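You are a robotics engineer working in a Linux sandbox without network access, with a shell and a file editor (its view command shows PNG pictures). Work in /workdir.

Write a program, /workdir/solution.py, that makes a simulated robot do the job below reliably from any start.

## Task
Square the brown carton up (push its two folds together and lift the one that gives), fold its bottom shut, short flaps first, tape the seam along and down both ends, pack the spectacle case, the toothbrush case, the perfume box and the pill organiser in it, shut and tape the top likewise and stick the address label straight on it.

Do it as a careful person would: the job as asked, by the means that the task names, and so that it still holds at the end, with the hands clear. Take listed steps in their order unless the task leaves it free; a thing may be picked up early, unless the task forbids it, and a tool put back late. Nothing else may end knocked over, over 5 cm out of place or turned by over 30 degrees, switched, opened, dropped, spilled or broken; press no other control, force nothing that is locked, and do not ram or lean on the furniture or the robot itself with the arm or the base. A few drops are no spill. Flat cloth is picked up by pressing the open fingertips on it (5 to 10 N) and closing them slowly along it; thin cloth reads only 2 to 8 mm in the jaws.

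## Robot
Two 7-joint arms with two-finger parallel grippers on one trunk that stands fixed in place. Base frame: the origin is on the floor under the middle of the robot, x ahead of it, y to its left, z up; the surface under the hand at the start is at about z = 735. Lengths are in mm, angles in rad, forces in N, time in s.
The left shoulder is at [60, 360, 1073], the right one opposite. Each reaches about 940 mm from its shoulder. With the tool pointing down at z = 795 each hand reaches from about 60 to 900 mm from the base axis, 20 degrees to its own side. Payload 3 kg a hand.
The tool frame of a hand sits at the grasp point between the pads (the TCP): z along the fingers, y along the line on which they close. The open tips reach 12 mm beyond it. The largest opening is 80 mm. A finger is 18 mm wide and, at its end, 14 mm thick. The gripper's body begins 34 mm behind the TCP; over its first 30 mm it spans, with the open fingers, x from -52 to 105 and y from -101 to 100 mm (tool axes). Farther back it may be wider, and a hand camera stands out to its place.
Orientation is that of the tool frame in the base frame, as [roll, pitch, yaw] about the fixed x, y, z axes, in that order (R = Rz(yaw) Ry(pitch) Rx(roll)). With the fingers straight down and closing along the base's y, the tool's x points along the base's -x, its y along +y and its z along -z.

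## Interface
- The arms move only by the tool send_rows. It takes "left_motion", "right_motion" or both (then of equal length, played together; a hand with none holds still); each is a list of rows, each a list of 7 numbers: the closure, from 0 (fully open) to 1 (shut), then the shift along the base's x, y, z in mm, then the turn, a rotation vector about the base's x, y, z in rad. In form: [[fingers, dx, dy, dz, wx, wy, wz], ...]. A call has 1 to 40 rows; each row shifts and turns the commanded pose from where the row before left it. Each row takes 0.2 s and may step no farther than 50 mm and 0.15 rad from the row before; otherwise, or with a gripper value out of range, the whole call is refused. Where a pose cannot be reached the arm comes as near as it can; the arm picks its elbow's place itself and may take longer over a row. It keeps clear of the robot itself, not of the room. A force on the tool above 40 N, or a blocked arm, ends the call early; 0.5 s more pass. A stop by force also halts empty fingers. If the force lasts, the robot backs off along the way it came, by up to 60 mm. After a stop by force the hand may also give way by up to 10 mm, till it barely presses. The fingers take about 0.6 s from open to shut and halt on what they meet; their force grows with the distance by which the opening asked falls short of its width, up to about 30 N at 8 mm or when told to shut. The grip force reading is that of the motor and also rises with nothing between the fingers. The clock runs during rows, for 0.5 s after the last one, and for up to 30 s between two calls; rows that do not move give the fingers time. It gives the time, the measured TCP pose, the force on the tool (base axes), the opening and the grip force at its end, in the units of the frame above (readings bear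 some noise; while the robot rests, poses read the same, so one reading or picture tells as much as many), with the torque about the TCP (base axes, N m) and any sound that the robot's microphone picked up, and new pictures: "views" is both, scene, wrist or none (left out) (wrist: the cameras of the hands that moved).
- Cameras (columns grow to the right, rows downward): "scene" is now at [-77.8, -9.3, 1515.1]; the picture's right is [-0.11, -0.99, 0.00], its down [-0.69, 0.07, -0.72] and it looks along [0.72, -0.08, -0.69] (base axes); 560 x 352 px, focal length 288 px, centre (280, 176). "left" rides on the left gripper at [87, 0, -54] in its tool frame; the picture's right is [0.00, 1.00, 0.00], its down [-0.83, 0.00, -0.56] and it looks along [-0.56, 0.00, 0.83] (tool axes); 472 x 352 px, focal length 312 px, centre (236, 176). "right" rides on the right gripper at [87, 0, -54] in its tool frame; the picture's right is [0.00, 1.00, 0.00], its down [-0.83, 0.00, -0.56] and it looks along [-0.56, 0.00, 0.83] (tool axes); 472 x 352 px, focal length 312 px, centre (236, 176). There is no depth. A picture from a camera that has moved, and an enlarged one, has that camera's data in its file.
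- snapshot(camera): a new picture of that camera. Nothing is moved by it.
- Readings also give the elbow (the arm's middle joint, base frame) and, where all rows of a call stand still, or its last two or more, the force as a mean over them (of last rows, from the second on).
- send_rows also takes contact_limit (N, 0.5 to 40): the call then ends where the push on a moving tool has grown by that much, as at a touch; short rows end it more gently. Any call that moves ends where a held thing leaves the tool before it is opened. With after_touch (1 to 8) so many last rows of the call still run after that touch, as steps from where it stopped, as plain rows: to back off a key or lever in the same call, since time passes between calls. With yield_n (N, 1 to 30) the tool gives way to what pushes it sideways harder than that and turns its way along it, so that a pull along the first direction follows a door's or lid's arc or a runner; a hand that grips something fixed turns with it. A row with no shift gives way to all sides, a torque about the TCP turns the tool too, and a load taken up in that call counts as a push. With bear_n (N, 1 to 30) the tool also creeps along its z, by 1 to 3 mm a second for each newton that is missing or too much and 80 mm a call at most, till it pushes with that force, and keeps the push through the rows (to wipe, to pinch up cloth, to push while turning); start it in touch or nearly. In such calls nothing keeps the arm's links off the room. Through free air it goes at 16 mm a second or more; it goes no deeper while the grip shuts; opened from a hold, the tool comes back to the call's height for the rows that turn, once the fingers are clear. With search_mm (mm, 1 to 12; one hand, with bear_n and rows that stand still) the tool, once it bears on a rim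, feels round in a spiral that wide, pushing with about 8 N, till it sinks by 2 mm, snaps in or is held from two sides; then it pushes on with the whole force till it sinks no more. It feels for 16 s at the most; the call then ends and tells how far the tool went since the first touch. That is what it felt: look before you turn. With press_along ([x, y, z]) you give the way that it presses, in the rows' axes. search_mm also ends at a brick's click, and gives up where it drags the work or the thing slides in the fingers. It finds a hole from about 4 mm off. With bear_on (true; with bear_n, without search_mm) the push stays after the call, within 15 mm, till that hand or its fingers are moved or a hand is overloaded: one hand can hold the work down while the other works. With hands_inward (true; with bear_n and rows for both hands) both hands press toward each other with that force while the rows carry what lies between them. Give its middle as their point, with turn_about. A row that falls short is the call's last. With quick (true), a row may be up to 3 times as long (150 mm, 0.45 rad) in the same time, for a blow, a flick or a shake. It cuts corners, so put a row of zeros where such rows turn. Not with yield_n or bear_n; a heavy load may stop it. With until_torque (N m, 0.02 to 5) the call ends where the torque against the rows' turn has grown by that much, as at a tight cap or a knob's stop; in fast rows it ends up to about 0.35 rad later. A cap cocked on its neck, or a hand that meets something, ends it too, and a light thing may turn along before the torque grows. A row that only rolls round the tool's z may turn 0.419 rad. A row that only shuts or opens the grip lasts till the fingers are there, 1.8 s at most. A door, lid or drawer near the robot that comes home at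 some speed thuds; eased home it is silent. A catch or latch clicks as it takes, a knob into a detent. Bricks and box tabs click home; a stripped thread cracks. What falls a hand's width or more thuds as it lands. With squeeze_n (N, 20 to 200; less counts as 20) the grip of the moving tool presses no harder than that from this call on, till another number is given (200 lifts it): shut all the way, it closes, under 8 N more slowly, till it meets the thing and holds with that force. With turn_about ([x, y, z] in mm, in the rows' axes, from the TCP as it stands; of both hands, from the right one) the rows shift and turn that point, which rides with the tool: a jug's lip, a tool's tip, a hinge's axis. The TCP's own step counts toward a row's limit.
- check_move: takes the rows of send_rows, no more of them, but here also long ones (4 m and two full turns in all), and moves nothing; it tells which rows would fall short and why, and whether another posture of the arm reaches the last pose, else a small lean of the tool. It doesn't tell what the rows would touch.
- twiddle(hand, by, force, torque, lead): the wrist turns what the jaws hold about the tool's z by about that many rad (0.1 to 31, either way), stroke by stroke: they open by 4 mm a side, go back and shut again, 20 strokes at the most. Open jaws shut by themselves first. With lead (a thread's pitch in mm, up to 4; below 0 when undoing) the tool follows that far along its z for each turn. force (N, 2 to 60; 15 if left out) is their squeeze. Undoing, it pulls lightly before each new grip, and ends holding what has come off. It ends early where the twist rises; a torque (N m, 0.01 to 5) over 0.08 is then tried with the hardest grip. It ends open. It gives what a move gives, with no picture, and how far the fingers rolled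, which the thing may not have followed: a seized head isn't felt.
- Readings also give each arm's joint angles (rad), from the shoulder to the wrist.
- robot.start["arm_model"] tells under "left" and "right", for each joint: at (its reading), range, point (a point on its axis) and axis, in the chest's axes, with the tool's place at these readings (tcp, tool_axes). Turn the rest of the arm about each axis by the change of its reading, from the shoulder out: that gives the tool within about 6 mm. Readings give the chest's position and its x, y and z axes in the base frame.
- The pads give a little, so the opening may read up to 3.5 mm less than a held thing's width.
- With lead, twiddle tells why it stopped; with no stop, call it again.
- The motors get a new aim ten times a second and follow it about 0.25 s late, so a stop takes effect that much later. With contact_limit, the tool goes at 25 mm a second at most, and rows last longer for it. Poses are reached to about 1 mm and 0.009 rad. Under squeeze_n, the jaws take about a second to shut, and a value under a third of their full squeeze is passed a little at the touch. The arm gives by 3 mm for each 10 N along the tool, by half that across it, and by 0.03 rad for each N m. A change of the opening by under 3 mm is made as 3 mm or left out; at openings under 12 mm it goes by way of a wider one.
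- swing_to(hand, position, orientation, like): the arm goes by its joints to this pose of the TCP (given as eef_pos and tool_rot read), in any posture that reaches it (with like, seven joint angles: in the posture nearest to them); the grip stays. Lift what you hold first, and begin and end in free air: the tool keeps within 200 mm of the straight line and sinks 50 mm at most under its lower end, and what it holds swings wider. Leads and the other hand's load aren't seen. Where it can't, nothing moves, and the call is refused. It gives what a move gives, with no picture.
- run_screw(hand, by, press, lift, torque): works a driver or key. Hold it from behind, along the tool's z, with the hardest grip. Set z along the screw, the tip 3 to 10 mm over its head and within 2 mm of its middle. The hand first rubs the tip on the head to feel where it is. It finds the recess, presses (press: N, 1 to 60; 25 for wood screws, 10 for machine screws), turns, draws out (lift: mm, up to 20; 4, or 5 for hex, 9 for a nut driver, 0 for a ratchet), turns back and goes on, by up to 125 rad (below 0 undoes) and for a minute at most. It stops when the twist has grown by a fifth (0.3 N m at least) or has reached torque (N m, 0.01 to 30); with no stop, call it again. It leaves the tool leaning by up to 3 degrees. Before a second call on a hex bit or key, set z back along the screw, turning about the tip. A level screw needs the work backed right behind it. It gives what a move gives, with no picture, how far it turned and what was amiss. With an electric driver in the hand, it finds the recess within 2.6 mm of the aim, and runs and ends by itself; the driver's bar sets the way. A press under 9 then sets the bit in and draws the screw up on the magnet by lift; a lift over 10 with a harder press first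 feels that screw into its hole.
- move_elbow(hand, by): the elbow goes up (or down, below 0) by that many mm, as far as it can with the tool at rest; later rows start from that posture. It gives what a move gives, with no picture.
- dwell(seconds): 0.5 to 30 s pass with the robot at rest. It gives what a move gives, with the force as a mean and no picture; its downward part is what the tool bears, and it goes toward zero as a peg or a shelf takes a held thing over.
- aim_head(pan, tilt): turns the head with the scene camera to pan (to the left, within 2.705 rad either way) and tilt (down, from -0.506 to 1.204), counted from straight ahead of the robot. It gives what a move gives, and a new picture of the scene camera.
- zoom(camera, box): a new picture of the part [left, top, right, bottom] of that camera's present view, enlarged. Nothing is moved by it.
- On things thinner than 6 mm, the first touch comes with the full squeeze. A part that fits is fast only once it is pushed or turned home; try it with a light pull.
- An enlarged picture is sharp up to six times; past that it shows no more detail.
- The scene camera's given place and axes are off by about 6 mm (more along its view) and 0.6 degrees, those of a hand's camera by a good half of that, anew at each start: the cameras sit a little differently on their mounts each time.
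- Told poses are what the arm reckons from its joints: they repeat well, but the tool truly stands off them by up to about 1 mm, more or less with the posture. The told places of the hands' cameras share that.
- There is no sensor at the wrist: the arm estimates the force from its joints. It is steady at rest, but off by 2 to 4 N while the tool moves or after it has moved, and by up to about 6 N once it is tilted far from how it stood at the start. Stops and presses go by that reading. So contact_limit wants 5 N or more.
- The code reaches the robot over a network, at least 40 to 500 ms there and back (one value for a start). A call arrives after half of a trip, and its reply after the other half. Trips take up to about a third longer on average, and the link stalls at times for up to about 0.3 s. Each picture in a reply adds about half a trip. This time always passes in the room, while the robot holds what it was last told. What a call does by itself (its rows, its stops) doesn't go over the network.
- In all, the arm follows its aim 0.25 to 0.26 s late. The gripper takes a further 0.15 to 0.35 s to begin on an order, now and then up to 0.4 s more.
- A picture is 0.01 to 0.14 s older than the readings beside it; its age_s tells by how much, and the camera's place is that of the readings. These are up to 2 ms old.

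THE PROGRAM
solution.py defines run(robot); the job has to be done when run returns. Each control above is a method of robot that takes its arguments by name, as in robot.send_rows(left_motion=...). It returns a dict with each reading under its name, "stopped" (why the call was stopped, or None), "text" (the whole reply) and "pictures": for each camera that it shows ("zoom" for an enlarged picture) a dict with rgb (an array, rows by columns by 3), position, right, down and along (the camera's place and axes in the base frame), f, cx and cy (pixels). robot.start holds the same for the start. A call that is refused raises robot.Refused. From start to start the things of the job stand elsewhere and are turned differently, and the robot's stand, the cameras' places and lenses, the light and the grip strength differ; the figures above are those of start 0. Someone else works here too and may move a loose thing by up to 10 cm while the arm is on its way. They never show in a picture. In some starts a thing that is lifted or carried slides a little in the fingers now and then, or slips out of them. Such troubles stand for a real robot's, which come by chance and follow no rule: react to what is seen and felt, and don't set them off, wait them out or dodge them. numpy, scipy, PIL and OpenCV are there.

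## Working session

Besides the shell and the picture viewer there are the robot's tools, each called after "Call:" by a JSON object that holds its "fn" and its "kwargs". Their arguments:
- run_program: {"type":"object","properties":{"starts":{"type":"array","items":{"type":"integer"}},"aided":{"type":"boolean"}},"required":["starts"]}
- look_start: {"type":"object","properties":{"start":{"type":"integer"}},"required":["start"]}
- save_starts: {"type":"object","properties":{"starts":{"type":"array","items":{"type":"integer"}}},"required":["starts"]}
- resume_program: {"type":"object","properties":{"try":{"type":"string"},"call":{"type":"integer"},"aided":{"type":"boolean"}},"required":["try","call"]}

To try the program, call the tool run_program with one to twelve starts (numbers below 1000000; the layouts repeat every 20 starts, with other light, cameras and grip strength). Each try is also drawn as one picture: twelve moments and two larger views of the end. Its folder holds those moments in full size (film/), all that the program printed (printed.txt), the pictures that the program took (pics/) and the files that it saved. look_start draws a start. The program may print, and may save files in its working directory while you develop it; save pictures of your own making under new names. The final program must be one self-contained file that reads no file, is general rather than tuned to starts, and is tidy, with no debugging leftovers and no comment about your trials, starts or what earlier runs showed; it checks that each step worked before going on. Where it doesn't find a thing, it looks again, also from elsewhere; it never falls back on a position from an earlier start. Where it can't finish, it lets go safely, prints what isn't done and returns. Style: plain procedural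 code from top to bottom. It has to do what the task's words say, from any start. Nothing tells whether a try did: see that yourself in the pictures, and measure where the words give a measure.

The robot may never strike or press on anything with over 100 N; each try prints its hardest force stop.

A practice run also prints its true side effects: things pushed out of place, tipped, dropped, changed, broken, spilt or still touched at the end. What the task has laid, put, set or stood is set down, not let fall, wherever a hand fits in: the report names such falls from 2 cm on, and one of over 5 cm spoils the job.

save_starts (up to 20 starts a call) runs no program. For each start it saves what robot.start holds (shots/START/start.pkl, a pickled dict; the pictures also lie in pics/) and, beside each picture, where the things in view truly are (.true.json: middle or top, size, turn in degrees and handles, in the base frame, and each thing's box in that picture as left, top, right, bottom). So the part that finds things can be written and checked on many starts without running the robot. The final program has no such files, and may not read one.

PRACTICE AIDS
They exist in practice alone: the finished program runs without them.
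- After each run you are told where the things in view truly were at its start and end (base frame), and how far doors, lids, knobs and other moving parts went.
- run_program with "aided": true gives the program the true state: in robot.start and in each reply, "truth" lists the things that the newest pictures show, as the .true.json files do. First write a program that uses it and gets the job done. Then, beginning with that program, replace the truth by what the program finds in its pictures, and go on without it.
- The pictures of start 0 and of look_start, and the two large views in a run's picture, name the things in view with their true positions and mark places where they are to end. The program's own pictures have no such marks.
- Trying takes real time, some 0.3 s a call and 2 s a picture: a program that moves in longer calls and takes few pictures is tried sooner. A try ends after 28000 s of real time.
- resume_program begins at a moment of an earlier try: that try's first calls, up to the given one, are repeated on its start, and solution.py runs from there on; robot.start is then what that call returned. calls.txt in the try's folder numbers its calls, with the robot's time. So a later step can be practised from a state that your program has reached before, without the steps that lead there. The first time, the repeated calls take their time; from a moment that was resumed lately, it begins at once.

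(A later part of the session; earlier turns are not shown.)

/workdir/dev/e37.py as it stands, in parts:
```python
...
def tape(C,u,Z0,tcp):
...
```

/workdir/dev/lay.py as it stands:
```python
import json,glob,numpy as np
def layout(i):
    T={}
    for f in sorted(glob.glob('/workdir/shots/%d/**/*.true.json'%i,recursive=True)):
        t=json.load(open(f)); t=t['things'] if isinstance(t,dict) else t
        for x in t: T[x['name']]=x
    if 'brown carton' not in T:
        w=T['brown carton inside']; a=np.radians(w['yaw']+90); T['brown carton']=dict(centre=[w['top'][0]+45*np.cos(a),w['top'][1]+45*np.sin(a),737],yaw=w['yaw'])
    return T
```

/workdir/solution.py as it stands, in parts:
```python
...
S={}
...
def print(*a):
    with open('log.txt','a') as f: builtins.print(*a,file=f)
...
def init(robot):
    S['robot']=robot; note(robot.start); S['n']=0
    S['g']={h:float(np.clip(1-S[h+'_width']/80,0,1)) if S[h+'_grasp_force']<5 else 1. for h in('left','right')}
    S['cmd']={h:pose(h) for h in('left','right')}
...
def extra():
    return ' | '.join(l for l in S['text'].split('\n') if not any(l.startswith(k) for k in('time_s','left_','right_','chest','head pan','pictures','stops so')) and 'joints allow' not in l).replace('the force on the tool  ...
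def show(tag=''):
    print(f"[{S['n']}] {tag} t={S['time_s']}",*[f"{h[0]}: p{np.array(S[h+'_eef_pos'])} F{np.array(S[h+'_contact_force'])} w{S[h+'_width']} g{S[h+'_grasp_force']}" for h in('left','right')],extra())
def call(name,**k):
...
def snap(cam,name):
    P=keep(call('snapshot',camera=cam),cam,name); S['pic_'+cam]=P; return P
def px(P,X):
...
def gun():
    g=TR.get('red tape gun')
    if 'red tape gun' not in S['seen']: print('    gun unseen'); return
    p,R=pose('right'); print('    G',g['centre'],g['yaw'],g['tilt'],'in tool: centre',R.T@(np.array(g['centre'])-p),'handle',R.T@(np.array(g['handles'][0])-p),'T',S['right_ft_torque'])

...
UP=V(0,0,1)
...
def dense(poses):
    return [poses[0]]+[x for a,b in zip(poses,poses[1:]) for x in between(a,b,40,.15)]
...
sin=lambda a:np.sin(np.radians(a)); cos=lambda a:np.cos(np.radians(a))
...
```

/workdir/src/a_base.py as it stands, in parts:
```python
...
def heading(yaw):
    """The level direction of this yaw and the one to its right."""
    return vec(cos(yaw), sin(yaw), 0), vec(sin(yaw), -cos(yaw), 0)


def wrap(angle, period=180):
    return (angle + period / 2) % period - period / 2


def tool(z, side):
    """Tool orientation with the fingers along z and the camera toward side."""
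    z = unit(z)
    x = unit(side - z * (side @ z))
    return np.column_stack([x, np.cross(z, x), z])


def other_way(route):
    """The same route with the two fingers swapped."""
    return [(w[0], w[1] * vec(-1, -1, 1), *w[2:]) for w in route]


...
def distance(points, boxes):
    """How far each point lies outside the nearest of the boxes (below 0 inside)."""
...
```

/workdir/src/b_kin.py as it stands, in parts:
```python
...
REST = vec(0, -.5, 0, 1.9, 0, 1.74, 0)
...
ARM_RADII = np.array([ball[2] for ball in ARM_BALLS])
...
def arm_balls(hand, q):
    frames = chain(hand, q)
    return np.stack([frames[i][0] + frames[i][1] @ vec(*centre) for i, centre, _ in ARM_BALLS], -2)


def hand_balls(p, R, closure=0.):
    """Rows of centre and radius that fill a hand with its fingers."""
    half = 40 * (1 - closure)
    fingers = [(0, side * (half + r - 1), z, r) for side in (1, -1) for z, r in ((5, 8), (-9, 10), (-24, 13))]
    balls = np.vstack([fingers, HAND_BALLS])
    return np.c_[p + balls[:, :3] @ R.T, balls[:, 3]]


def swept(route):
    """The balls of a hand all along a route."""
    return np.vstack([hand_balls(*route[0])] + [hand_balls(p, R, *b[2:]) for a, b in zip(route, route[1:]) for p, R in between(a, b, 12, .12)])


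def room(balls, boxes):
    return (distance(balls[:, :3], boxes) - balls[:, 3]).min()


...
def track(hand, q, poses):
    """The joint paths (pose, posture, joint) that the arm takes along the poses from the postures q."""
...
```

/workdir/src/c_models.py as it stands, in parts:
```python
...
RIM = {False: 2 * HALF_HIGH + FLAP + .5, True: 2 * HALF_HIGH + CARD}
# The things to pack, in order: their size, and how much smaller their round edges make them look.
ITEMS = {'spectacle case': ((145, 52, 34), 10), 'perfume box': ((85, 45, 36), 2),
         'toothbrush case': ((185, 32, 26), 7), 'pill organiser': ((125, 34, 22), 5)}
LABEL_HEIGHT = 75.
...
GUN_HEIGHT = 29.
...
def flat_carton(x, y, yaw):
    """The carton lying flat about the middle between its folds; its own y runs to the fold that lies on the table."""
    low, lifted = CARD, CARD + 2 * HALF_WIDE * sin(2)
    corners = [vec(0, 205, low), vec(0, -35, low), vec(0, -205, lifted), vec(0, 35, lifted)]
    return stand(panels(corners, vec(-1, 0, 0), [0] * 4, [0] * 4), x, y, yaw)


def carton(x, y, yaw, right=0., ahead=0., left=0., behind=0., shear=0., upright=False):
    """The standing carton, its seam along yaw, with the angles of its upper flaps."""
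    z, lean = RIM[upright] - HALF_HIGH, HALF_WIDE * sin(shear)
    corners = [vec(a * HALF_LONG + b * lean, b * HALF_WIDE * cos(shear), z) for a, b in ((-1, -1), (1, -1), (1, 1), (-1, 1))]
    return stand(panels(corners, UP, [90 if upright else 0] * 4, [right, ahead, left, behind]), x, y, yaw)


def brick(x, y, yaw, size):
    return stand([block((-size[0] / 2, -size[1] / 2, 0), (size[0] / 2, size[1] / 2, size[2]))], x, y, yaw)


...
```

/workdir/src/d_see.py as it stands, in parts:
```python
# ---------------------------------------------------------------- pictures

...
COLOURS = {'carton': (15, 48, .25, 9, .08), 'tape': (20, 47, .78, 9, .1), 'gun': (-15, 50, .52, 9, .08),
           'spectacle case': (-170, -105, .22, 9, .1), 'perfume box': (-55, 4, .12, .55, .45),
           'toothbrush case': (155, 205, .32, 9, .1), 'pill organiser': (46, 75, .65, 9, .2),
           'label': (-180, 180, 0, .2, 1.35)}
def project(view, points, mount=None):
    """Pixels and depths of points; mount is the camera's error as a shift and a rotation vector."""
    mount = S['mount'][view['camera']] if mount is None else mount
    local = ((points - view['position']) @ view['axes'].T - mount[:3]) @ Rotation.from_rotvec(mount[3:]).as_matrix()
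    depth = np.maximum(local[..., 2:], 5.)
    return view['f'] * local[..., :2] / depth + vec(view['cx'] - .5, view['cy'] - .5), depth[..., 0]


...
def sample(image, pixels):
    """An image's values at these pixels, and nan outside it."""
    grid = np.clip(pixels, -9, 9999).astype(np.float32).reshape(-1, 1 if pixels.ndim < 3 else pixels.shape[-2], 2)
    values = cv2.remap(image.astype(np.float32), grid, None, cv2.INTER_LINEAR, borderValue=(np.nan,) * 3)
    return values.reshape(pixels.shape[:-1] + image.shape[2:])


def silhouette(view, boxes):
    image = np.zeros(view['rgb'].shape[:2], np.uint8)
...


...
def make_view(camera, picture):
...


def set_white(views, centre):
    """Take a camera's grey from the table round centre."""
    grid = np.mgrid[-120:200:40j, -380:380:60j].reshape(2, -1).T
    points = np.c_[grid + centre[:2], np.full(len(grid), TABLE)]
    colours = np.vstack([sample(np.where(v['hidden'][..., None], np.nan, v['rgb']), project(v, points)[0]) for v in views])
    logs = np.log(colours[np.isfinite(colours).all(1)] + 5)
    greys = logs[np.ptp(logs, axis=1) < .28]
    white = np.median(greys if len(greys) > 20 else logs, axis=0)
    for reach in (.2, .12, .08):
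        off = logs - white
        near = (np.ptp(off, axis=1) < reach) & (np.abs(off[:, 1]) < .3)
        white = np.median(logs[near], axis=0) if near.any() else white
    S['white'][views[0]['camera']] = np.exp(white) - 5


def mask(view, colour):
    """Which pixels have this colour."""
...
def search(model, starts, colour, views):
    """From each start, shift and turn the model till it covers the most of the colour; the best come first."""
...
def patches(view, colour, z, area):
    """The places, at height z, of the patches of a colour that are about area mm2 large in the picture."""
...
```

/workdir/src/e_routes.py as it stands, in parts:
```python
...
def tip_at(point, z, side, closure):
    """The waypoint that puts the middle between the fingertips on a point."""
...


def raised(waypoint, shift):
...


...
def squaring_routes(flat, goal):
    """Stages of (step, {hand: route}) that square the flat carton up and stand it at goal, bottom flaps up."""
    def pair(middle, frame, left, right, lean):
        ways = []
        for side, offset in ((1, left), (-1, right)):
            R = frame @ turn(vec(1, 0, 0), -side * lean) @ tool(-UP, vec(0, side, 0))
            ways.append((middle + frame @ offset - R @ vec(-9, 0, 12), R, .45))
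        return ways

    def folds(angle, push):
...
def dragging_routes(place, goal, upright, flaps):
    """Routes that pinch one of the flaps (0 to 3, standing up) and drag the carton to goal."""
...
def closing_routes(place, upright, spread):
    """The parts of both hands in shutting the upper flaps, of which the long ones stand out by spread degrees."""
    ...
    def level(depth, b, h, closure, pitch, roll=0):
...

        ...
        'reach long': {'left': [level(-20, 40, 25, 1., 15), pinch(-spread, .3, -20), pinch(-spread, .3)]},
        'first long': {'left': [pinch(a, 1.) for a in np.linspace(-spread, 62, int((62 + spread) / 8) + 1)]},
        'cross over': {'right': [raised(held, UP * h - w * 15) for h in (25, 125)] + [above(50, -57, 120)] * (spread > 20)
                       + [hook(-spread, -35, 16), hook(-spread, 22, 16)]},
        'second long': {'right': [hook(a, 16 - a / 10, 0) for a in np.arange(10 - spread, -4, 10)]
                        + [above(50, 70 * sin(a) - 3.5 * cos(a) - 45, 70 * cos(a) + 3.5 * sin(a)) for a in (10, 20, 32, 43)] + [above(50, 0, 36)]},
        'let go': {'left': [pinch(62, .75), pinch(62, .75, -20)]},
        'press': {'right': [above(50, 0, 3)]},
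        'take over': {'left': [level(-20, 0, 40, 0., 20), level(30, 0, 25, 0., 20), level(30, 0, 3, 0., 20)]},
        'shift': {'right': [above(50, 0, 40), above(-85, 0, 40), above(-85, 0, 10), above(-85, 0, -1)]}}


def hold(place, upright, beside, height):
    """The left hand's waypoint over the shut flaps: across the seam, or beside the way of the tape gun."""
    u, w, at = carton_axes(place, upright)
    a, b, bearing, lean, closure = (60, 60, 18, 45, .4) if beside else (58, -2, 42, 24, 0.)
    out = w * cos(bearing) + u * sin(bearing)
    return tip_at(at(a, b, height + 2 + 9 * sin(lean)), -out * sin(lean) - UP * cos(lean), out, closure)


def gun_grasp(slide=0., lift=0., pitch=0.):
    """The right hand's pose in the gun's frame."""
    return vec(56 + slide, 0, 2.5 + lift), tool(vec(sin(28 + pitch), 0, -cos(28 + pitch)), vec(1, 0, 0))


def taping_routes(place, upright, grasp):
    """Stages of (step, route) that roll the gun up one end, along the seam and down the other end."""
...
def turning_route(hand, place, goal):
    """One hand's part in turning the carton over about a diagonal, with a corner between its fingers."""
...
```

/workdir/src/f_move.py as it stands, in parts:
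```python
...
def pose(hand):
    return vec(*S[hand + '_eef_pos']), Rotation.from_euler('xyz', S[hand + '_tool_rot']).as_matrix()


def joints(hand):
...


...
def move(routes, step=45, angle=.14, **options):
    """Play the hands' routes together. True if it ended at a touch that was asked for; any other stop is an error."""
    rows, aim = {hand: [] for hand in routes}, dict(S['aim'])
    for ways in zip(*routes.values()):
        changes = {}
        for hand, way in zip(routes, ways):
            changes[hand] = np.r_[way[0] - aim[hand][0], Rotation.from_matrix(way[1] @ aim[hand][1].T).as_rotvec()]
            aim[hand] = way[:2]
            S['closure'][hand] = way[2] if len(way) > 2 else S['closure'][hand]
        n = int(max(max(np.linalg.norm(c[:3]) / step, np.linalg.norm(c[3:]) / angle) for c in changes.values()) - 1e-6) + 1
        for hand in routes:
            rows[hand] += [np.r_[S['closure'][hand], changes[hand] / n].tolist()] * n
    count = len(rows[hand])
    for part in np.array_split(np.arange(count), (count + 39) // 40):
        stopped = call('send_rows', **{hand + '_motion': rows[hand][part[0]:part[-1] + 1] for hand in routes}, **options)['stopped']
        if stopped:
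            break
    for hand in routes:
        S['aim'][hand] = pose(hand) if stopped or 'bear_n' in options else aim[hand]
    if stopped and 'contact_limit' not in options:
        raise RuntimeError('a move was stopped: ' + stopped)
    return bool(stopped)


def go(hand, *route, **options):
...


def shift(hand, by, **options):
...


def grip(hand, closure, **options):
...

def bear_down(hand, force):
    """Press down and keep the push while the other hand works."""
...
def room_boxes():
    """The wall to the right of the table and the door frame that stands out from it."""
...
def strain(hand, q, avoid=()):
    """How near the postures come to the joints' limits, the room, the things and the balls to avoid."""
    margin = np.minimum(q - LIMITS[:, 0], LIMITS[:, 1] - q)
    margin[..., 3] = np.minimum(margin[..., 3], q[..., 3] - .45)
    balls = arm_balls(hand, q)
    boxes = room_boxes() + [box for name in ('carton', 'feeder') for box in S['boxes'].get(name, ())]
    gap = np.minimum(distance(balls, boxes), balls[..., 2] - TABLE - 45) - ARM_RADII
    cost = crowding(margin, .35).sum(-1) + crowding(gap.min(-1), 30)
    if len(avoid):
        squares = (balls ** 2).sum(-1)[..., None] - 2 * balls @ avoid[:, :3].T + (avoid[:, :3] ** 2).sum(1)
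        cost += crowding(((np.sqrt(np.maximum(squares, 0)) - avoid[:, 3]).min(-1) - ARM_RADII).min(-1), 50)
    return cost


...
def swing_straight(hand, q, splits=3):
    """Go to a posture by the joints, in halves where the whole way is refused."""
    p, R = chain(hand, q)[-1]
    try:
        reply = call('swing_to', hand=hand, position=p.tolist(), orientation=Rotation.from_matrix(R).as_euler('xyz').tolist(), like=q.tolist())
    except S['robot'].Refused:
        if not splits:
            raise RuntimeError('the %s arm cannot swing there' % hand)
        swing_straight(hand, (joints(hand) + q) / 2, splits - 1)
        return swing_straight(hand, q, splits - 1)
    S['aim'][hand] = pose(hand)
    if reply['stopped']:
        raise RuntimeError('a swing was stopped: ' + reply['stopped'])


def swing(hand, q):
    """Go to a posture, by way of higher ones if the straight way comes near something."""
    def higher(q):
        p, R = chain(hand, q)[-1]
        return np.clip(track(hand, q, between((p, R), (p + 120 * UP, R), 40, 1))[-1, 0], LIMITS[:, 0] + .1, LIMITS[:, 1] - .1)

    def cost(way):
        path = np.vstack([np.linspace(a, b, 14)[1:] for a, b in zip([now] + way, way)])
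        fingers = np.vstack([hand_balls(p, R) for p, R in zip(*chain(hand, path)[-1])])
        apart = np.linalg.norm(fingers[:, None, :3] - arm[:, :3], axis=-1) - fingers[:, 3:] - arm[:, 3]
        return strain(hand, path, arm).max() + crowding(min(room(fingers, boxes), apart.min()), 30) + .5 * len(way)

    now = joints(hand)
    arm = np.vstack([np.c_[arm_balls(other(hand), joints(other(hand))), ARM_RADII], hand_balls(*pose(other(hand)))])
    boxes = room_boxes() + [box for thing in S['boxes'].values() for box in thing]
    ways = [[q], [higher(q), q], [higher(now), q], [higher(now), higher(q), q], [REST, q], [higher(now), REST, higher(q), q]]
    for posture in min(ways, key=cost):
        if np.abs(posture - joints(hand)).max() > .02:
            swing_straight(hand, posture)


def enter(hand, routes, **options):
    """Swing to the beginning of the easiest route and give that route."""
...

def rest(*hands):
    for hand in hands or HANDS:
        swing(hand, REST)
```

```bash
cd /workdir; cat > src/g_look.py <<'E'
# ---------------------------------------------------------------- finding things

def head_view():
    S['head'] = make_view('scene', call('snapshot', camera='scene')['pictures']['scene'])
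    return S['head']


def zoom_view(place, z, half):
    """An enlarged picture of the head camera that spans half mm to either side of a place."""
    pixel, depth = project(S['head'], vec(place[0], place[1], z))
    whole = vec(*S['head']['rgb'].shape[1::-1]) / 2
    size = whole * min(half * S['head']['f'] / depth / whole[0], 1)
    middle = np.clip(pixel, size, 2 * whole - size)
    box = np.r_[middle - size, middle + size].astype(int).tolist()
    return make_view('scene', call('zoom', camera='scene', box=box)['pictures']['zoom'])


def hand_view(hand):
    return make_view(hand, call('snapshot', camera=hand)['pictures'][hand])


def views_round(hand, place, stations):
    """A hand's pictures of a place, taken from above at these (bearing toward its own side, height)."""
    outs = [heading(bearing if hand == 'left' else -bearing)[0] for bearing, _ in stations]
    route = [(vec(place[0], place[1], z) + 200 * out, tool(-UP, out), 0.) for out, (_, z) in zip(outs, stations)]
    views = []
    for waypoint in enter(hand, [route]):
        go(hand, waypoint)
        views.append(hand_view(hand))
    rest(hand)
    if hand not in S['white']:
        set_white(views)
    return views


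def table_edges(view):
    """The table's near, right and left edge, where its top stands out most from the floor."""
    def edge(profile, places):
        return places[3 + np.argmax(profile[6:] - profile[:-6])]

    x, y = np.arange(420., 1000, 4), np.arange(-880., 720, 4)
    points = np.stack([*np.meshgrid(x, y, indexing='ij'), np.full((len(x), len(y)), TABLE)], -1)
    grey = np.nan_to_num(sample(view['rgb'].min(2), project(view, points)[0]))
    near = edge(np.percentile(grey[:70, 80:280], 70, axis=1), x)
    across = np.percentile(grey[(x > near + 10) & (x < near + 300)], 70, axis=0)
    return near, edge(across[:120], y[:120]), edge(across[:270:-1], y[:270:-1])


def looks(name):
    """How a thing looks: its model, colour, height, area in a picture and the yaws to try."""
    if name in ITEMS:
        (length, width, height), rounding = ITEMS[name]
        return (lambda x, y, yaw: brick(x, y, yaw, (length - rounding, width - rounding, height)),
                name, TABLE + height / 2, .7 * length * (width + height), (0, 60, 120))
    return {'flat carton': (flat_carton, 'carton', TABLE + 8, 72000, (0,)),
            'tape gun': (gun, 'gun', TABLE + GUN_HEIGHT, 17000, (-90, 30, 150)),
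            'label': (label, 'label', TABLE + LABEL_HEIGHT, 4500, (0,))}[name]


def sightings(name, hands):
    """Ever wider looks for a thing, as (views, places where it may be)."""
    _, colour, z, area, _ = looks(name)
    half = 140 + .7 * area ** .5
    if name in S['place']:
        yield [zoom_view(S['place'][name], z, half)] + [hand_view(hand) for hand in hands], [S['place'][name]]
    rest(*hands or HANDS)
    for spot in patches(head_view(), colour, z, area):
        yield [zoom_view(spot, z, half)], []
    for hand in hands or HANDS:
        for y in (0, 330 if hand == 'left' else -330):
            yield views_round(hand, (760, y), [(180, 1100)]), []


def note(name, place):
    S['place'][name] = place
    if name in ITEMS:
        S['boxes'][name] = brick(*place, ITEMS[name][0])
    else:
        S['boxes'][name] = {'flat carton': flat_carton, 'tape gun': gun, 'label': feeder}[name](*place)
    return place


def locate(name, *hands):
    """Find a thing on the table with the head camera and those of these hands, and note where it is."""
    model, colour, z, area, yaws = looks(name)
    for views, starts in sightings(name, hands):
        starts += [(*spot[:2], yaw) for spot in patches(views[0], colour, z, area) for yaw in yaws]
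        fits = [fit(model, guess, (50, 50, 30), colour, views) for guess in search(model, starts, colour, views)[:2]]
        place, match = max(fits, key=lambda result: result[1], default=(None, 0))
        if match > .5:
            return note(name, place)
    raise RuntimeError('the %s is not to be seen' % name)


def measure_carton(flaps, *hands):
    """Measure the standing carton, whose upper flaps should stand at these angles. Gives its place and their angles."""
    def model(*values):
        return carton(*values, upright=S['upright'])

    guess, z = S['place']['carton'], TABLE + RIM[S['upright']] - 40
    for wide in (False, True):
        views = [zoom_view(guess, z, 450 if wide else 300)] + [hand_view(hand) for hand in hands]
        starts = [(*spot[:2], yaw) for spot in patches(views[0], 'carton', z, 60000) for yaw in range(0, 180, 45)] if wide else [guess]
        start = search(model, [(*place, *flaps, 0) for place in starts + [guess] * wide], 'carton', views)[0]
        values, match = fit(model, start, (30, 30, 15, 12, 12, 12, 12, 4), 'carton', views, (14, 8, 4, 4))
        if match > .55:
            S['place']['carton'], S['boxes']['carton'] = values[:3], model(*values)
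            return values[:3], values[3:7]
    raise RuntimeError('the carton does not stand as it should')


def things(*but):
    """The boxes of all known things but these."""
    return [box for name, boxes in S['boxes'].items() if name not in but for box in boxes]


def roomiest(wish, xs, ys, gap):
    """The place, shifted from wish by one of the xs and ys, that best keeps gap(shift) at 15 mm or more."""
    shifts = [vec(x, y, 0) for x in xs for y in ys]
    return wish + max(shifts, key=lambda by: min(gap(by), 15) - .06 * np.linalg.norm(by))


E
python3 - <<'E'
import re
s=open('/workdir/src/d_see.py').read()
s=s.replace('''def set_white(views, centre):
    """Take a camera's grey from the table round centre."""
    grid = np.mgrid[-120:200:40j, -380:380:60j].reshape(2, -1).T
    points = np.c_[grid + centre[:2], np.full(len(grid), TABLE)]
''','''def set_white(views):
    """Take a camera's grey from the middle of the table."""
    near, right, left = S['table']
    grid = np.mgrid[near + 20:near + 340:40j, right + 230:left - 100:60j].reshape(2, -1).T
    points = np.c_[grid, np.full(len(grid), TABLE)]
''')
open('/workdir/src/d_see.py','w').write(s)
s=open('/workdir/src/b_kin.py').read()
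s=s.replace('''def room(balls, boxes):
    return (distance(balls[:, :3], boxes) - balls[:, 3]).min()
''','''def specks(boxes):
    """Balls of no size all over the boxes."""
    shares = np.mgrid[0:1:9j, 0:1:3j, 0:1:3j].reshape(3, -1).T
    return np.vstack([np.c_[box[0] + shares @ (box[[4, 2, 1]] - box[0]), 0 * shares[:, 0]] for box in boxes])


def room(balls, boxes, by=0.):
    """The least gap between the boxes and the balls, shifted by so much; it is exact up to 30 mm."""
    low = balls[balls[:, 2] - balls[:, 3] < np.max(boxes, axis=(0, 1))[2] + 30]
    return (distance(low[:, :3] + by, boxes) - low[:, 3]).min(initial=30)
''')
open('/workdir/src/b_kin.py','w').write(s)
s=open('/workdir/src/f_move.py').read()
s=s.replace("for name in ('carton', 'feeder')","for name in ('carton', 'label')")
s=s.replace("boxes = room_boxes() + [box for thing in S['boxes'].values() for box in thing]","boxes = room_boxes() + things()")
s=s.replace("""    now = joints(hand)
    arm =""","""    now = joints(hand)
    if np.abs(q - now).max() < .02:
        return
    arm =""")
s=s.replace("""        if np.abs(posture - joints(hand)).max() > .02:
            swing_straight(hand, posture)""","""        if np.abs(posture - joints(hand)).max() > .01:
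            swing_straight(hand, posture)""")
s=s.replace("def rest(*hands):\n    for hand in hands or HANDS:","def rest(*hands):\n    for hand in hands or HANDS:")
open('/workdir/src/f_move.py','w').write(s)
E
cat > src/h_steps.py <<'E'
# ---------------------------------------------------------------- loose things

def survey():
    """Find the table and the things on it, and measure on the flat carton how the cameras sit on their mounts."""
    for hand in HANDS:
        swing_straight(hand, REST)
    S['head'] = make_view('scene', call('aim_head', pan=0, tilt=.72)['pictures']['scene'])
    S['table'] = table_edges(S['head'])
    set_white([S['head']])
    flat = locate('flat carton')
    views = [view for hand in HANDS for view in views_round(hand, flat, ((80, 1060), (140, 1130), (195, 1080)))]
    views.append(zoom_view(flat, TABLE, 330))
    flat, match = fit(flat_carton, flat, (50, 50, 20), 'carton', views, (25, 14, 8, 4, 4), ('scene',) + HANDS)
    if match < .7:
        S['mount'] = {camera: np.zeros(6) for camera in S['mount']}
        raise RuntimeError('the pictures of the flat carton disagree')
    note('flat carton', flat)
    S['table'] = table_edges(S['head'])
    for name in (*ITEMS, 'tape gun', 'label'):
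        locate(name)


def moved(name, before, after):
    """Whether two places of a thing differ by more than the hands allow for."""
    return np.linalg.norm((after - before)[:2]) > 2.5 or abs(wrap(after[2] - before[2])) > (3 if name in ITEMS else 1.5)


def approach(name, routes_to):
    """Bring the hands to the beginning of routes to a thing, till it is seen from there to lie where they expect it."""
    for _ in range(6):
        before = S['place'][name]
        routes = {hand: enter(hand, choices) for hand, choices in routes_to(before).items()}
        there = {hand: joints(hand) for hand in routes}
        if not moved(name, before, locate(name, *routes)) and all(np.allclose(joints(hand), q, atol=.02) for hand, q in there.items()):
            return routes
    raise RuntimeError('the %s does not keep still' % name)


def reach(routes, step=5):
    """Move where nothing should be in the way."""
    if move(routes, step, contact_limit=9):
        raise RuntimeError('something is in the way of the fingers')


def grasps(name, place):
    """Ways down to an item's long sides: the roomy ones, or else the roomiest."""
    (_, width, height), _ = ITEMS[name]
    along, across = heading(place[2])
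    ways = []
    for spare, aside in ((24, 0), (14, 0), (24, 6), (24, -6)):
        for side in (along, -along):
            grasp = tip_at(vec(place[0], place[1], TABLE + height - 13) + across * aside, -UP, side, 1 - (width + spare) / 80)
            ways.append((min(room(hand_balls(*grasp), things(name)), 4) - (24 - spare + abs(aside)) / 20, [raised(grasp, 120 * UP), grasp]))
    return [way for gap, way in ways if gap > max(gap for gap, _ in ways) - .1]


def carry(name, hand, onward):
    """Take an item and set it down at the end of one of the routes that onward(grasp) gives."""
    (_, width, height), _ = ITEMS[name]
    route = approach(name, lambda place: {hand: [way + then for way in grasps(name, place) for then in onward(way[1])]})[hand]
    go(hand, raised(route[1], 45 * UP))
    reach({hand: route[1:2]})
    grip(hand, 1., squeeze_n=20)
    shift(hand, 20 * UP, step=10)
    if S[hand + '_width'] < min(width, height) - 6:
        raise RuntimeError('the fingers missed the ' + name)
    S['held'] = (hand,)
    del S['boxes'][name]
    go(hand, *[waypoint[:2] for waypoint in route[2:-1]], step=35)
    go(hand, raised(route[-1][:2], -3 * UP), step=3, contact_limit=6)
    width = S[hand + '_width']
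    S['held'] = ()
    grip(hand, 1 - (width + 10) / 80, squeeze_n=200)
    go(hand, route[-3][:2], step=25)
    if width < 10:
        raise RuntimeError('the %s slipped out' % name)


def clear_away(name, needed):
    """Put an item aside if it lies within the balls that are needed."""
    def gap(by):
        corners = S['boxes'][name][0] + by
        inside = min((corners.min(0)[:2] - (near, right)).min(), left - corners[:, 1].max())
        return min(room(needed, S['boxes'][name], -by), room(specks(S['boxes'][name]), things(name), by) - 8, inside + 5)

    def onward(grasp):
        there = raised(grasp, (goal - S['place'][name]) * vec(1, 1, 0))
        return [[raised(grasp, 55 * UP), raised(there, 55 * UP), raised(there, 10 * UP), there]]

    near, right, left = S['table']
    for _ in range(3):
        if room(needed, S['boxes'][name]) > 3:
            return
        goal = roomiest(S['place'][name], range(-100, 61, 10), range(-120, 121, 10), gap)
        hand = HANDS[int(goal[1] < (left + right) / 2)]
        carry(name, hand, onward)
        note(name, goal)
        locate(name, hand)
        rest(hand)
    raise RuntimeError('there is no room for the ' + name)


# ---------------------------------------------------------------- the carton

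def closing_site(upright):
    """Where both arms can shut and tape the carton, clear of the feeder, the tape gun and the wall."""
    near, right, _ = S['table']
    y = np.clip(max(S['place']['tape gun'][1] + 290, right + 605), -95, -20)
    wish = vec(np.clip(near + 115, 685, 710), y, np.interp(y, [-80, -50], [123, 126]) if upright else 126)
    parts = closing_routes(wish, upright, 67 * upright).values()
    routes = [[way for part in parts for way in part.get(hand, ())] for hand in HANDS] + [[hold(wish, upright, True, 0)]]
    if not upright:
        routes += [turning_route(hand, wish, wish)[:4] for hand in HANDS]
    balls = np.vstack([swept(route) for route in routes] + [footprint(wish)])
    boxes = [*S['boxes']['label'], *S['boxes']['tape gun']]
    return roomiest(wish, range(-40, 21, 10), range(-40, 31, 10), lambda by: room(balls, boxes, by))


def footprint(place):
    """Balls round the table's part in which the standing carton turns."""
    return np.array([(place[0] + 140 * cos(a), place[1] + 140 * sin(a), TABLE + 12, 12) for a in range(0, 360, 8)])


def slide_flat(goal):
    """Slide the flat carton under the right hand's open fingertips."""
    def routes_to(flat):
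        press = tip_at(vec(flat[0], flat[1], TABLE + 25), -UP, heading(flat[2] + 180)[0], 0.)
        route = [raised(press, 150 * UP), press, raised(press, (goal - flat) * vec(1, 1, 0))]
        return {'right': [route, other_way(route)]}

    route = approach('flat carton', routes_to)['right']
    go('right', route[1])
    shift('right', -25 * UP, step=2, contact_limit=7)
    shift('right', route[2][0] - route[1][0], step=5)
    shift('right', 150 * UP)
    note('flat carton', goal)
    rest('right')


def make_room(site):
    """Slide the flat carton and shift the items till the hands have room to square it up and stand it at site."""
    def hands(flat, stages):
        return np.vstack([swept([way for _, routes in squaring_routes(flat, site)[stages] for way in routes[hand]]) for hand in HANDS])

    flat = locate('flat carton')
    at_folds, fixed = hands(flat, slice(6)), [*S['boxes']['label'], *S['boxes']['tape gun']]
    goal = flat
    if room(at_folds, fixed) < 3:
        xs = np.arange(0, max(S['table'][0] + 70 - flat[0], -70), -10)
        goal = roomiest(flat, xs, range(-50, 51, 10), lambda by: room(at_folds, fixed, by))
    needed = [hands(goal, slice(None)), footprint(site)] + [specks(flat_carton(*goal)) + vec(0, 0, 0, 8)] * (goal is not flat)
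    for name in ITEMS:
        clear_away(name, np.vstack(needed))
    if goal is not flat:
        slide_flat(goal)


def square_up():
    """Push the folds together, open the carton and stand it on its top flaps."""
    def routes_to(flat):
        return {hand: [[way for _, routes in squaring_routes(flat, site) for way in routes[hand]]] for hand in HANDS}

    site = closing_site(False)
    make_room(site)
    approach('flat carton', routes_to)
    for i, (step, routes) in enumerate(squaring_routes(S['place']['flat carton'], site)):
        move(routes, step)
        if i == 5:
            if S['left_contact_force'][1] - S['right_contact_force'][1] < 2:
                raise RuntimeError('the carton did not open')
            S['held'] = HANDS
    S['held'] = ()
    del S['boxes']['flat carton']
    S['place']['carton'] = vec(site[0], site[1], 53)
    S['boxes']['carton'] = carton(*S['place']['carton'])
    rest()
    measure_carton(OPEN)


def drag(goal, flaps):
    """Drag the carton to goal by a flap that stands up."""
    for _ in range(3):
        place, _ = measure_carton(flaps)
        if np.linalg.norm((goal - place)[:2]) < 10 and abs(wrap(goal[2] - place[2])) < 3:
            return
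        routes = dragging_routes(place, goal, S['upright'], (1, 3) if S['upright'] else (0, 2))
        hand = min(HANDS, key=lambda hand: plan(hand, routes)[0])
        route = enter(hand, routes)
        go(hand, route[1], step=20)
        grip(hand, 1.)
        go(hand, *route[2:-2], step=15, angle=.08)
        grip(hand, .4)
        go(hand, route[-1])
        S['place']['carton'] = goal
        S['boxes']['carton'] = carton(*goal, *flaps, upright=S['upright'])
        rest(hand)
    measure_carton(flaps)


def fold():
    """Shut the upper flaps, the short ones first, and leave the left hand holding them down."""
    upright = S['upright']
    flaps = SPREAD if upright else OPEN
    drag(closing_site(upright), flaps)
    place = S['place']['carton'] + vec(0, 0, 126 + wrap(S['place']['carton'][2] - 126) - S['place']['carton'][2])
    parts = closing_routes(place, upright, -flaps[0])
    for hand in HANDS:
        enter(hand, [[way for part in parts.values() for way in part.get(hand, ())]])
    move(parts['shorts'], 10)
    move(parts['hold shorts'], 6)
    move(parts['reach long'], 20)
    if not 1.5 < grip('left', 1.) < 8:
        raise RuntimeError('the fingers missed the long flap')
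    for name, step in (('first long', 6), ('cross over', 30), ('second long', 8)):
        move(parts[name], step)
    grip('left', .75)
    for name, step in (('let go', 10), ('press', 6), ('reach seam', 20), ('take over', 4), ('shift', 30), ('press again', 3)):
        move(parts[name], step)
    S['place']['carton'] = place
    shift('left', 20 * UP)
    shift('left', heading(place[2])[0] * 80 + 100 * UP)
    hold_seam(measure_carton(SHUT)[0])
    shift('right', 130 * UP)
    rest('right')
    if measure_carton(SHUT)[1].min() < 78:
        raise RuntimeError('the flaps are not shut')


def hold_seam(place):
    """Hold the flaps down with the left hand, in a posture that will leave the right arm room to tape."""
    def at(beside, height):
        return hold(place, S['upright'], beside, height)

    u, w = heading(place[2])
    poses = dense([way for _, ways in taping_routes(place, S['upright'], gun_grasp()) for way in ways])[::2]
    path = track('right', plan('right', [poses], like=TAPING_POSTURE)[1], poses)[:, 0]
    avoid = np.vstack([np.c_[arm_balls('right', q), ARM_RADII] for q in path] + [hand_balls(*p)[[6, 18, 22]] for p in poses])
    above = raised(at(False, 120), u * 60 + w * 40)
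    q = plan('left', [[at(True, 0)]], avoid)[1]
    swing('left', track('left', q, dense([at(True, 0), at(True, 35), at(False, 35), at(False, 0), above]))[-1, 0])
    go('left', at(False, 30), at(False, 4), step=20)
    bear_down('left', 18)


E
cat > src/z_run.py <<'E'
# ---------------------------------------------------------------- the job

def begin(robot):
    S.update(robot.start, robot=robot, place={}, boxes={}, white={}, held=(), upright=False,
             mount={camera: np.zeros(6) for camera in ('scene',) + HANDS}, closure=dict.fromkeys(HANDS, 0.))
    S['aim'] = {hand: pose(hand) for hand in HANDS}


STEPS = [('find the things', survey), ('square the carton up', square_up), ('fold the bottom shut', fold)]
E
python3 - <<'E'
s=open('/workdir/src/e_routes.py').read()
s=s.replace("""        'take over': {'left': [level(-20, 0, 40, 0., 20), level(30, 0, 25, 0., 20), level(30, 0, 3, 0., 20)]},
        'shift': {'right': [above(50, 0, 40), above(-85, 0, 40), above(-85, 0, 10), above(-85, 0, -1)]}}""","""        'reach seam': {'left': [level(-20, 0, 40, 0., 20), level(30, 0, 25, 0., 20)]},
        'take over': {'left': [level(30, 0, 3, 0., 20)]},
        'shift': {'right': [above(50, 0, 40), above(-85, 0, 40), above(-85, 0, 10)]},
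        'press again': {'right': [above(-85, 0, -1)]}}""")
s=s.replace("def gun_grasp(","TAPING_POSTURE = vec(1.35, .75, -1.5, 1.8, 1.86, .91, -1.52)\n\n\ndef gun_grasp(")
open('/workdir/src/e_routes.py','w').write(s)
s=open('/workdir/src/c_models.py').read()
s=s.replace("# The things to pack","# The upper flaps' angles inward, from the right long one round by the short one ahead.\nOPEN, SPREAD, SHUT = (0, 0, 0, 0), (-67, 0, -67, 0), (90, 90, 90, 90)\n# The things to pack")
open('/workdir/src/c_models.py','w').write(s)
E
cat > dev/harness.py <<'E'

# ---- dev harness
import pickle, base64, builtins, traceback, time
from PIL import Image
np.set_printoptions(precision=1, suppress=True, linewidth=200)
TR = {}; N = [0]
def log(*a):
    with open('log.txt', 'a') as f: builtins.print('[%d]' % N[0], *a, file=f)
_call = call
def extra():
    return ' | '.join(l for l in S['text'].split('\n') if not any(l.startswith(k) for k in('time_s','left_','right_','chest','head pan','pictures','stops so')) and 'joints allow' not in l).replace('the force on the tool changed by as much as was asked; the commanded pose is now where it stopped','touch')[:170]
def call(name, **k):
    N[0] += 1
    r = _call(name, **k); t = r.get('truth')
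    if t:
        t = t['things'] if isinstance(t, dict) else t
        TR.update({x['name']: x for x in t}); S['seen'] = [x['name'] for x in t]
    if name in ('send_rows', 'swing_to') and (r.get('stopped') or 'reach' in r['text'] or 'thud' in r['text'] or 'crack' in r['text']): log('  ', name, extra())
    return r
def show(tag=''):
    log(tag, *['%s p%s F%s w%s g%s' % (h[0], np.array(S[h+'_eef_pos']), np.array(S[h+'_contact_force']), S[h+'_width'], S[h+'_grasp_force']) for h in HANDS], extra())
def true_place(name):
    try:
        if name in ITEMS: t = TR[name]; return vec(*t['centre'][:2], t['yaw'])
        if name == 'tape gun': t = TR['red tape gun']; return vec(*t['handles'][0][:2], t['yaw'])
        if name == 'label': t = TR['address label']; return vec(*t['centre'][:2], t['yaw'] + 90)
        c = TR['brown carton']
        if name == 'flat carton': return vec(*(vec(*c['centre'][:2]) + 85 * heading(c['yaw'])[0][:2]), c['yaw'] + 90)
        return vec(*(vec(*c['centre']) - (1 if c['centre'][2] < 830 else -1) * 86.75 * np.cross(UP, heading(c['yaw'])[0]))[:2], c['yaw'])
    except KeyError: return None
def err(name, p):
    t = true_place(name)
    return '' if t is None else 'err %s' % vec(*(p - t)[:2], wrap(p[2] - t[2]))
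def true_flaps():
    k = 't' if S['upright'] else 'b'
    return ' '.join(n.split()[2][:2] + '=%g' % t['now'] for n, t in sorted(TR.items()) if 'now' in t and n in S.get('seen', ()) and n.split()[3][0] == k)
def save(view, name, boxes=None, colour=None):
    im = view['rgb'].copy()
    if colour: m = mask(view, colour).astype(np.uint8); im[(m - cv2.erode(m, np.ones((3, 3), np.uint8))) > 0] = (0, 255, 255); im[view['hidden']] //= 2
    if boxes is not None: s = silhouette(view, boxes); im[(s - cv2.erode(s, np.ones((3, 3), np.uint8))) > 0] = (255, 0, 0)
    Image.fromarray(im).save(name + '.png')
_fit = fit
def fit(model, guess, spread, colour, views, *a):
    v, m = _fit(model, guess, spread, colour, views, *a); S['fit'] = (v, m)
    S.setdefault('fits', []).append(round(float(m), 2))
    for i, view in enumerate(views[:3]): save(view, 'f%03d_%d' % (N[0], i), model(*v), colour)
    if len(a) > 1 or len(guess) > 3 or len(views) > 1: pickle.dump(dict(views=[{k: x for k, x in w.items() if k not in COLOURS} for w in views], S=state(), TR=dict(TR), guess=guess), open('f%03d.pkl' % N[0], 'wb'))
    return v, m
_locate = locate
def locate(name, *hands):
    S['fits'] = []; p = _locate(name, *hands); log(name, hands or '', p, err(name, p), S['fits']); return p
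_measure = measure_carton
def measure_carton(flaps, *hands):
    S['fits'] = []
    try: return _measure(flaps, *hands)
    finally: v = S['fit'][0]; log('carton', v, err('carton', v[:3]), S['fits'], true_flaps())
_plan = plan
def plan(hand, routes, *a, **k):
    r = _plan(hand, routes, *a, **k)
    if r[0] > 8: log('   plan', hand, '%.1f' % r[0], r[1])
    return r
def state():
    return {k: ({a: b for a, b in v.items() if a in ('position', 'axes', 'f', 'cx', 'cy', 'camera')} | {'rgb': v['rgb'].shape} if k == 'head' else v) for k, v in S.items() if k not in ('robot', 'pictures', 'truth', 'text', 'fit', 'fits')}
def mark(tag):
    pickle.dump((state(), N[0]), open('state_%s.pkl' % tag, 'wb')); log('== mark', tag, 't=%d' % S['time_s'])
def restore(robot):
    begin(robot)
    if RESUME:
        s, N[0] = pickle.loads(base64.b64decode(RESUME)); S.update(s); S['head']['rgb'] = np.zeros(S['head']['rgb'], np.uint8); S['text'] = ''
def run(robot):
    restore(robot)
    try:
        for i, step in list(enumerate(STEPS))[FIRST:LAST]:
            log('##', step[0]); do(step) if 'do' in globals() else step[1](); mark(i + 1)
        if 'extra_step' in globals(): extra_step()
    except Exception: log(traceback.format_exc()[-900:]); show()
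E
cat > dev/build.py <<'E'
"""build.py [final] | [run folder prefix or -] [state tag] [first] [last] [extra files]"""
import sys,glob,base64,pickle
src=''.join(open(f).read() for f in sorted(glob.glob('/workdir/src/?_*.py'))); a=sys.argv[1:]
if a[0]!='final':
    res=None
    if a[0]!='-':
        d=sorted(glob.glob('/workdir/runs/%s*'%a[0]))[0]; b=open('%s/state_%s.pkl'%(d,a[1]),'rb').read(); res=base64.b64encode(b).decode(); print('resume',d.split('/')[-1],'call',pickle.loads(b)[1])
    src+='\nRESUME=%r\nFIRST,LAST=%s,%s\n'%(res,a[2],a[3])+open('/workdir/dev/harness.py').read()+''.join(open(f).read() for f in a[4:])
compile(src,'solution.py','exec'); open('/workdir/solution.py','w').write(src)
E
python3 dev/build.py - - 0 3; python3 -m pyflakes solution.py 2>/dev/null | head
cat > /tmp/t9.py <<'E'
import glob
exec(''.join(open(f).read() for f in sorted(glob.glob('/workdir/src/?_*.py')))); exec(open('/workdir/dev/lay.py').read()); np.set_printoptions(precision=0,suppress=True,linewidth=200)
import time
GUNS={0:(798,-429,-80),1:(811,-301,-89),2:(907,-389,-85),3:(813,-307,-80),4:(791,-360,-74),5:(849,-316,-91),6:(906,-381,-95),7:(813,-407,-80),8:(863,-393,-90),9:(813,-307,-80),10:(874,-373,-97),11:(798,-301,-89),14:(809,-446,-87),16:(813,-307,-80)}
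def setup(i):
    T=layout(i); c=T['brown carton']; flat=vec(*(vec(*c['centre'][:2])+85*heading(c['yaw'])[0][:2]),c['yaw']+90); S.update(place={},boxes={},upright=False)
    S['table']=min([(545,-735,372),(545,-635,472),(593,-685,423)],key=lambda t:abs(t[1]+604-flat[1]))
    note('flat carton',flat); note('tape gun',vec(*GUNS.get(i,(S['table'][0]+270,S['table'][1]+310,-87))))
    for n in ITEMS:
        if n in T: note(n,vec(*T[n]['centre'][:2],T[n]['yaw']))
    if 'address label' not in T: return False
    note('label',vec(*T['address label']['centre'][:2],T['address label']['yaw']+90)); return True
def locate(n,*h): return S['place'][n]
def carry(n,h,onward): S['was']=S['place'][n]; print('     move',n[:5],h,onward((vec(0,0,0),0))[0][-1][0],len(grasps(n,S['place'][n])),end='')
def rest(*h): pass
def slide_flat(g): print('     slide',g-S['place']['flat carton'],end='')
ca=clear_away
def clear_away(n,needed):
    if n in S['place']: ca(n,needed)
if __name__=='__main__':
  for i in range(20):
    if not setup(i): print(i,'no label'); continue
    t=time.time(); A=closing_site(False); print(i,S['table'][:2],len(S['place']),A,closing_site(True),end='')
    try: make_room(A)
    except RuntimeError as e: print(e)
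    print('  %.0fs'%(time.time()-t))
E
python3 /tmp/t9.py
```

```text
0 (545, -735) 7 [685. -95. 126.] [665. -95. 123.]     move tooth right [ 30. -40.   0.] 2     slide [-20. -20.   0.]  1s
1 (545, -635) 7 [685. -20. 126.] [685. -20. 126.]     move tooth right [ 20. -40.   0.] 2  0s
2 (593, -685) 7 [708. -80. 126.] [708. -80. 123.]     move tooth right [ 20. -20.   0.] 2  0s
3 (545, -635) 7 [685. -20. 126.] [685. -20. 126.]     move perfu left [  0. 110.   0.] 2  0s
4 (545, -635) 7 [685. -30. 126.] [685. -30. 126.]  0s
5 (545, -635) 7 [685. -26. 126.] [685. -26. 126.]     move pill  right [-20. -20.   0.] 2  0s
6 (593, -685) 7 [708. -80. 126.] [708. -80. 123.]  0s
7 (545, -735) 7 [685. -95. 126.] [ 675. -105.  123.]     move perfu left [ 0. 30.  0.] 2  0s
8 (545, -735) 7 [685. -95. 126.] [685. -95. 123.]     move perfu left [30. 20.  0.] 2     move tooth right [  0. -40.   0.] 2  1s
9 (545, -635) 7 [685. -20. 126.] [685. -20. 126.]  0s
10 (593, -685) 7 [708. -80. 126.] [708. -80. 123.]     move tooth right [  0. -20.   0.] 2  0s
11 (545, -635) 7 [685. -20. 126.] [685. -20. 126.]     move perfu left [50. 20.  0.] 2     move tooth right [  0. -20.   0.] 2  1s
12 (545, -635) 7 [685. -30. 126.] [655. -40. 126.]     move tooth right [ 10. -40.   0.] 2     slide [-40. -30.   0.]  1s
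13 (545, -735) 7 [685. -95. 126.] [655. -95. 123.]     move spect left [ 0. 30.  0.] 2  0s
14 (545, -735) 7 [685. -95. 126.] [645. -95. 123.]  0s
15 (545, -735) 7 [685. -95. 126.] [685. -95. 123.]  0s
16 (545, -635) 7 [685. -20. 126.] [685. -20. 126.]  0s
17 (545, -635) 7 [685. -30. 126.] [685. -30. 126.]     move tooth right [  0. -30.   0.] 2  0s
18 (593, -685) 7 [708. -80. 126.] [708. -80. 123.]  0s
19 (545, -735) 7 [685. -95. 126.] [685. -95. 123.]     move pill  right [-30. -20.   0.] 2  0s
```

Call:
{"fn": "run_program", "kwargs": {"starts": [0], "aided": true}}

```text
start 0: the program ran to its end; ended at 152 s after 105 calls; force stops 0; side effects: none; picture: runs/072_start0/film.png
truly, at the start (base frame, mm): brown carton middle [703.0, -30.0, 737.0], turned -99.0 degrees; spectacle case middle [616.0, 215.0, 752.0], turned -89.0 degrees; brown carton inside top [659.0, -24.0, 823.0], turned -99.0 degrees; toothbrush case middle [669.0, -424.0, 748.0], turned -88.0 degrees; perfume box middle [706.0, 298.0, 753.0], turned -166.0 degrees; pill organiser middle [606.0, -430.0, 746.0], turned 81.0 degrees; address label middle [848.0, 165.0, 810.0], turned -89.0 degrees; brown carton back bottom flap middle [585.0, -184.0, 747.0], turned to 0.0 degrees (shut 90.0, open 0.0); brown carton back wall middle [678.0, -198.0, 747.0], turned to 178.0 degrees (shut 90.0, open 0.0); brown carton back top flap middle [770.0, -212.0, 747.0], turned to 0.0 degrees (shut 90.0, open 0.0); brown carton front bottom flap middle [610.0, -16.0, 737.0], turned to 0.0 degrees (shut 90.0, open 0.0); brown carton left bottom flap middle [619.0, 18.0, 744.0], turned to 0.0 degrees (shut 90.0, open 0.0); label feeder middle [874.0, 165.0, 772.0], turned -89.0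 degrees; brown carton left wall middle [708.0, 4.0, 744.0], turned to 2.0 degrees (shut 90.0, open 0.0); brown carton front top flap middle [796.0, -44.0, 737.0], turned to 0.0 degrees (shut 90.0, open 0.0); brown carton left top flap middle [797.0, -9.0, 744.0], turned to 0.0 degrees (shut 90.0, open 0.0)
truly, at the end (base frame, mm): brown carton middle [615.0, -148.0, 871.0], turned -54.0 degrees; spectacle case middle [616.0, 215.0, 752.0], turned -89.0 degrees; brown carton inside top [685.0, -97.0, 916.0], turned -54.0 degrees; toothbrush case middle [719.0, -464.0, 748.0], turned -89.0 degrees; perfume box middle [706.0, 298.0, 753.0], turned -166.0 degrees; pill organiser middle [606.0, -430.0, 746.0], turned 81.0 degrees; address label middle [848.0, 165.0, 810.0], turned -89.0 degrees
truly, parts that move: brown carton back bottom flap turns from 90 (shut) to 0 (open) degrees: 0 at the start, 0 to 0 on the way, 0 at the end; brown carton back wall turns from 90 (shut) to 0 (open) degrees: 178 at the start, 50.5 to 178 on the way, 108.5 at the end; brown carton back top flap turns from 90 (shut) to 0 (open) degrees: 0 at the start, 0 to 0 on the way, 0 at the end; brown carton front bottom flap turns from 90 (shut) to 0 (open) degrees: 0 at the start, -0.1 to 0.2 on the way, 0.2 at the end; brown carton left bottom flap turns from 90 (shut) to 0 (open) degrees: 0 at the start, 0 to 0 on the way, 0 at the end; brown carton left wall turns from 90 (shut) to 0 (open) degrees: 2 at the start, 2 to 129.5 on the way, 71.5 at the end; brown carton front top flap turns from 90 (shut) to 0 (open) degrees: 0 at the start, -0.1 to 0 on the way, -0.1 at the end; brown carton left top flap turns from 90 (shut) to 0 (open) degrees: 0 at the start, 0 to 0 on the way,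 0 at the end
```

```bash
cd /workdir; cat > dev/lg.sh <<'E'
#!/bin/bash
for d in $(ls -d /workdir/runs/$(basename $(ls -d /workdir/runs/[0-9]* | tail -1) | cut -c1-3)*); do echo "=== $(basename $d)"; cut -c1-260 $d/log.txt | sed 's/ w0.0 g[12].\..//g; s/  */ /g; s/\[ /[/g' | grep -E "${1:-.}"; grep -A12 Traceback $d/printed.txt | tail -6; done
E
dev/lg.sh
```

```text
=== 072_start0
[0] ## find the things
[8] flat carton [708.5 -115.2 -7.9] err [18.8 -1.2 1.1] [0.45, 1.0, 0.14]
[29] spectacle case [613.4 215.6 91.3] err [-2.6 0.6 0.3] [0.95, 0.95]
[31] perfume box [704.3 298.4 13.1] err [-1.7 0.4 -0.9] [0.76, 0.76]
[33] toothbrush case [669.1 -425. 91.2] err [0.1 -1. -0.8] [1.0, 1.0]
[35] pill organiser [605.3 -432.6 81.1] err [-0.7 -2.6 0.1] [0.98, 0.98]
[37] tape gun [798.8 -430.8 -79.8] err [0.8 -1.8 0.2] [0.79, 0.18]
[39] label [846.8 164.6 1.1] err [-1.2 -0.4 0.1] [1.0]
[39] == mark 1 t=33
[39] ## square the carton up
[40] flat carton [689.3 -115.2 -8.7] err [-0.4 -1.2 0.3] [0.98, 0.98]
[44] toothbrush case ('right',) [668.4 -424.7 91.7] err [-0.6 -0.7 -0.3] [0.75, 0.75]
[50] send_rows stopped in row 5 (right hand): the force on the tool changed by as much as was asked; the commanded pose now lies on the row's line, as far along as the tool got
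[54] toothbrush case ('right',) [718.3 -465.1 91.8] err [-0.7 -1.1 0.8] [0.75, 0.75]
[59] flat carton ('right',) [688.6 -115.1 -8.6] err [-1.1 -1.1 0.4] [0.94, 0.94]
[61] send_rows stopped in row 8 (right hand): the force on the tool changed by as much as was asked; the commanded pose now lies on the row's line, as far along as the tool got
[71] flat carton ('left', 'right') [688.7 -116.2 -8.6] err [-0. -1.2 0.4] [0.97, 0.97]
[78] flat carton ('left', 'right') [688.6 -116.1 -8.6] err [-0.1 -1.2 0.4] [0.99, 0.99]
[94] carton [676. -96. 51.6 -1.5 -0.8 -1.2 0.1 -2.8] err [-0.4 1.4 -0.4] [0.93] ri=-0
[94] == mark 2 t=131
[94] ## fold the bottom shut
[95] carton [676.2 -96. 51.7 -1.4 -0.8 -1.3 0.2 -2.7] err [-0.2 1.4 -0.3] [0.93] ri=-0
[105] carton [713. -133.9 -31.6 3.7 0.9 -0.7 -4.3 1.3] err [27.8 -36.9 22.4] [0.4, 0.49] 
[105] Traceback (most recent call last):
 File "solution.py", line 1254, in run
 log('##', step[0]); do(step) if 'do' in globals() else step[1](); mark(i + 1)
 ~~~~~~~^^
 File "solution.py", line 1128, in fold
 drag(closing_site(upright), flaps)
 ~~~~^^^^^^^^^^^^^^^^^^^^^^^^^^^^^^
 File "solution.py", line 1107, in drag
 place, _ = measure_carton(flaps)
 ~~~~~~~~~~~~~~^^^^^^^
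 File "solution.py", line 1235, in measure_carton
 try: return _measure(flaps, *hands)
 ~~~~~~~~^^^^^^^^^^^^^^^
 File "solution.py", line 911, in measure_carton
 raise RuntimeError('the carton does not stand as it should')
RuntimeError: the carton does not stand as it should
[105] l p[433.7 360.1 1329.8] F[0.2 0.4 -1.5] w44.0 g0.0 r p[433.4 -360.2 1329.2] F[-0.5 -0.6 0.8] w47.9 g0.0 2.12 times; it has an f, cx and cy of its own
```

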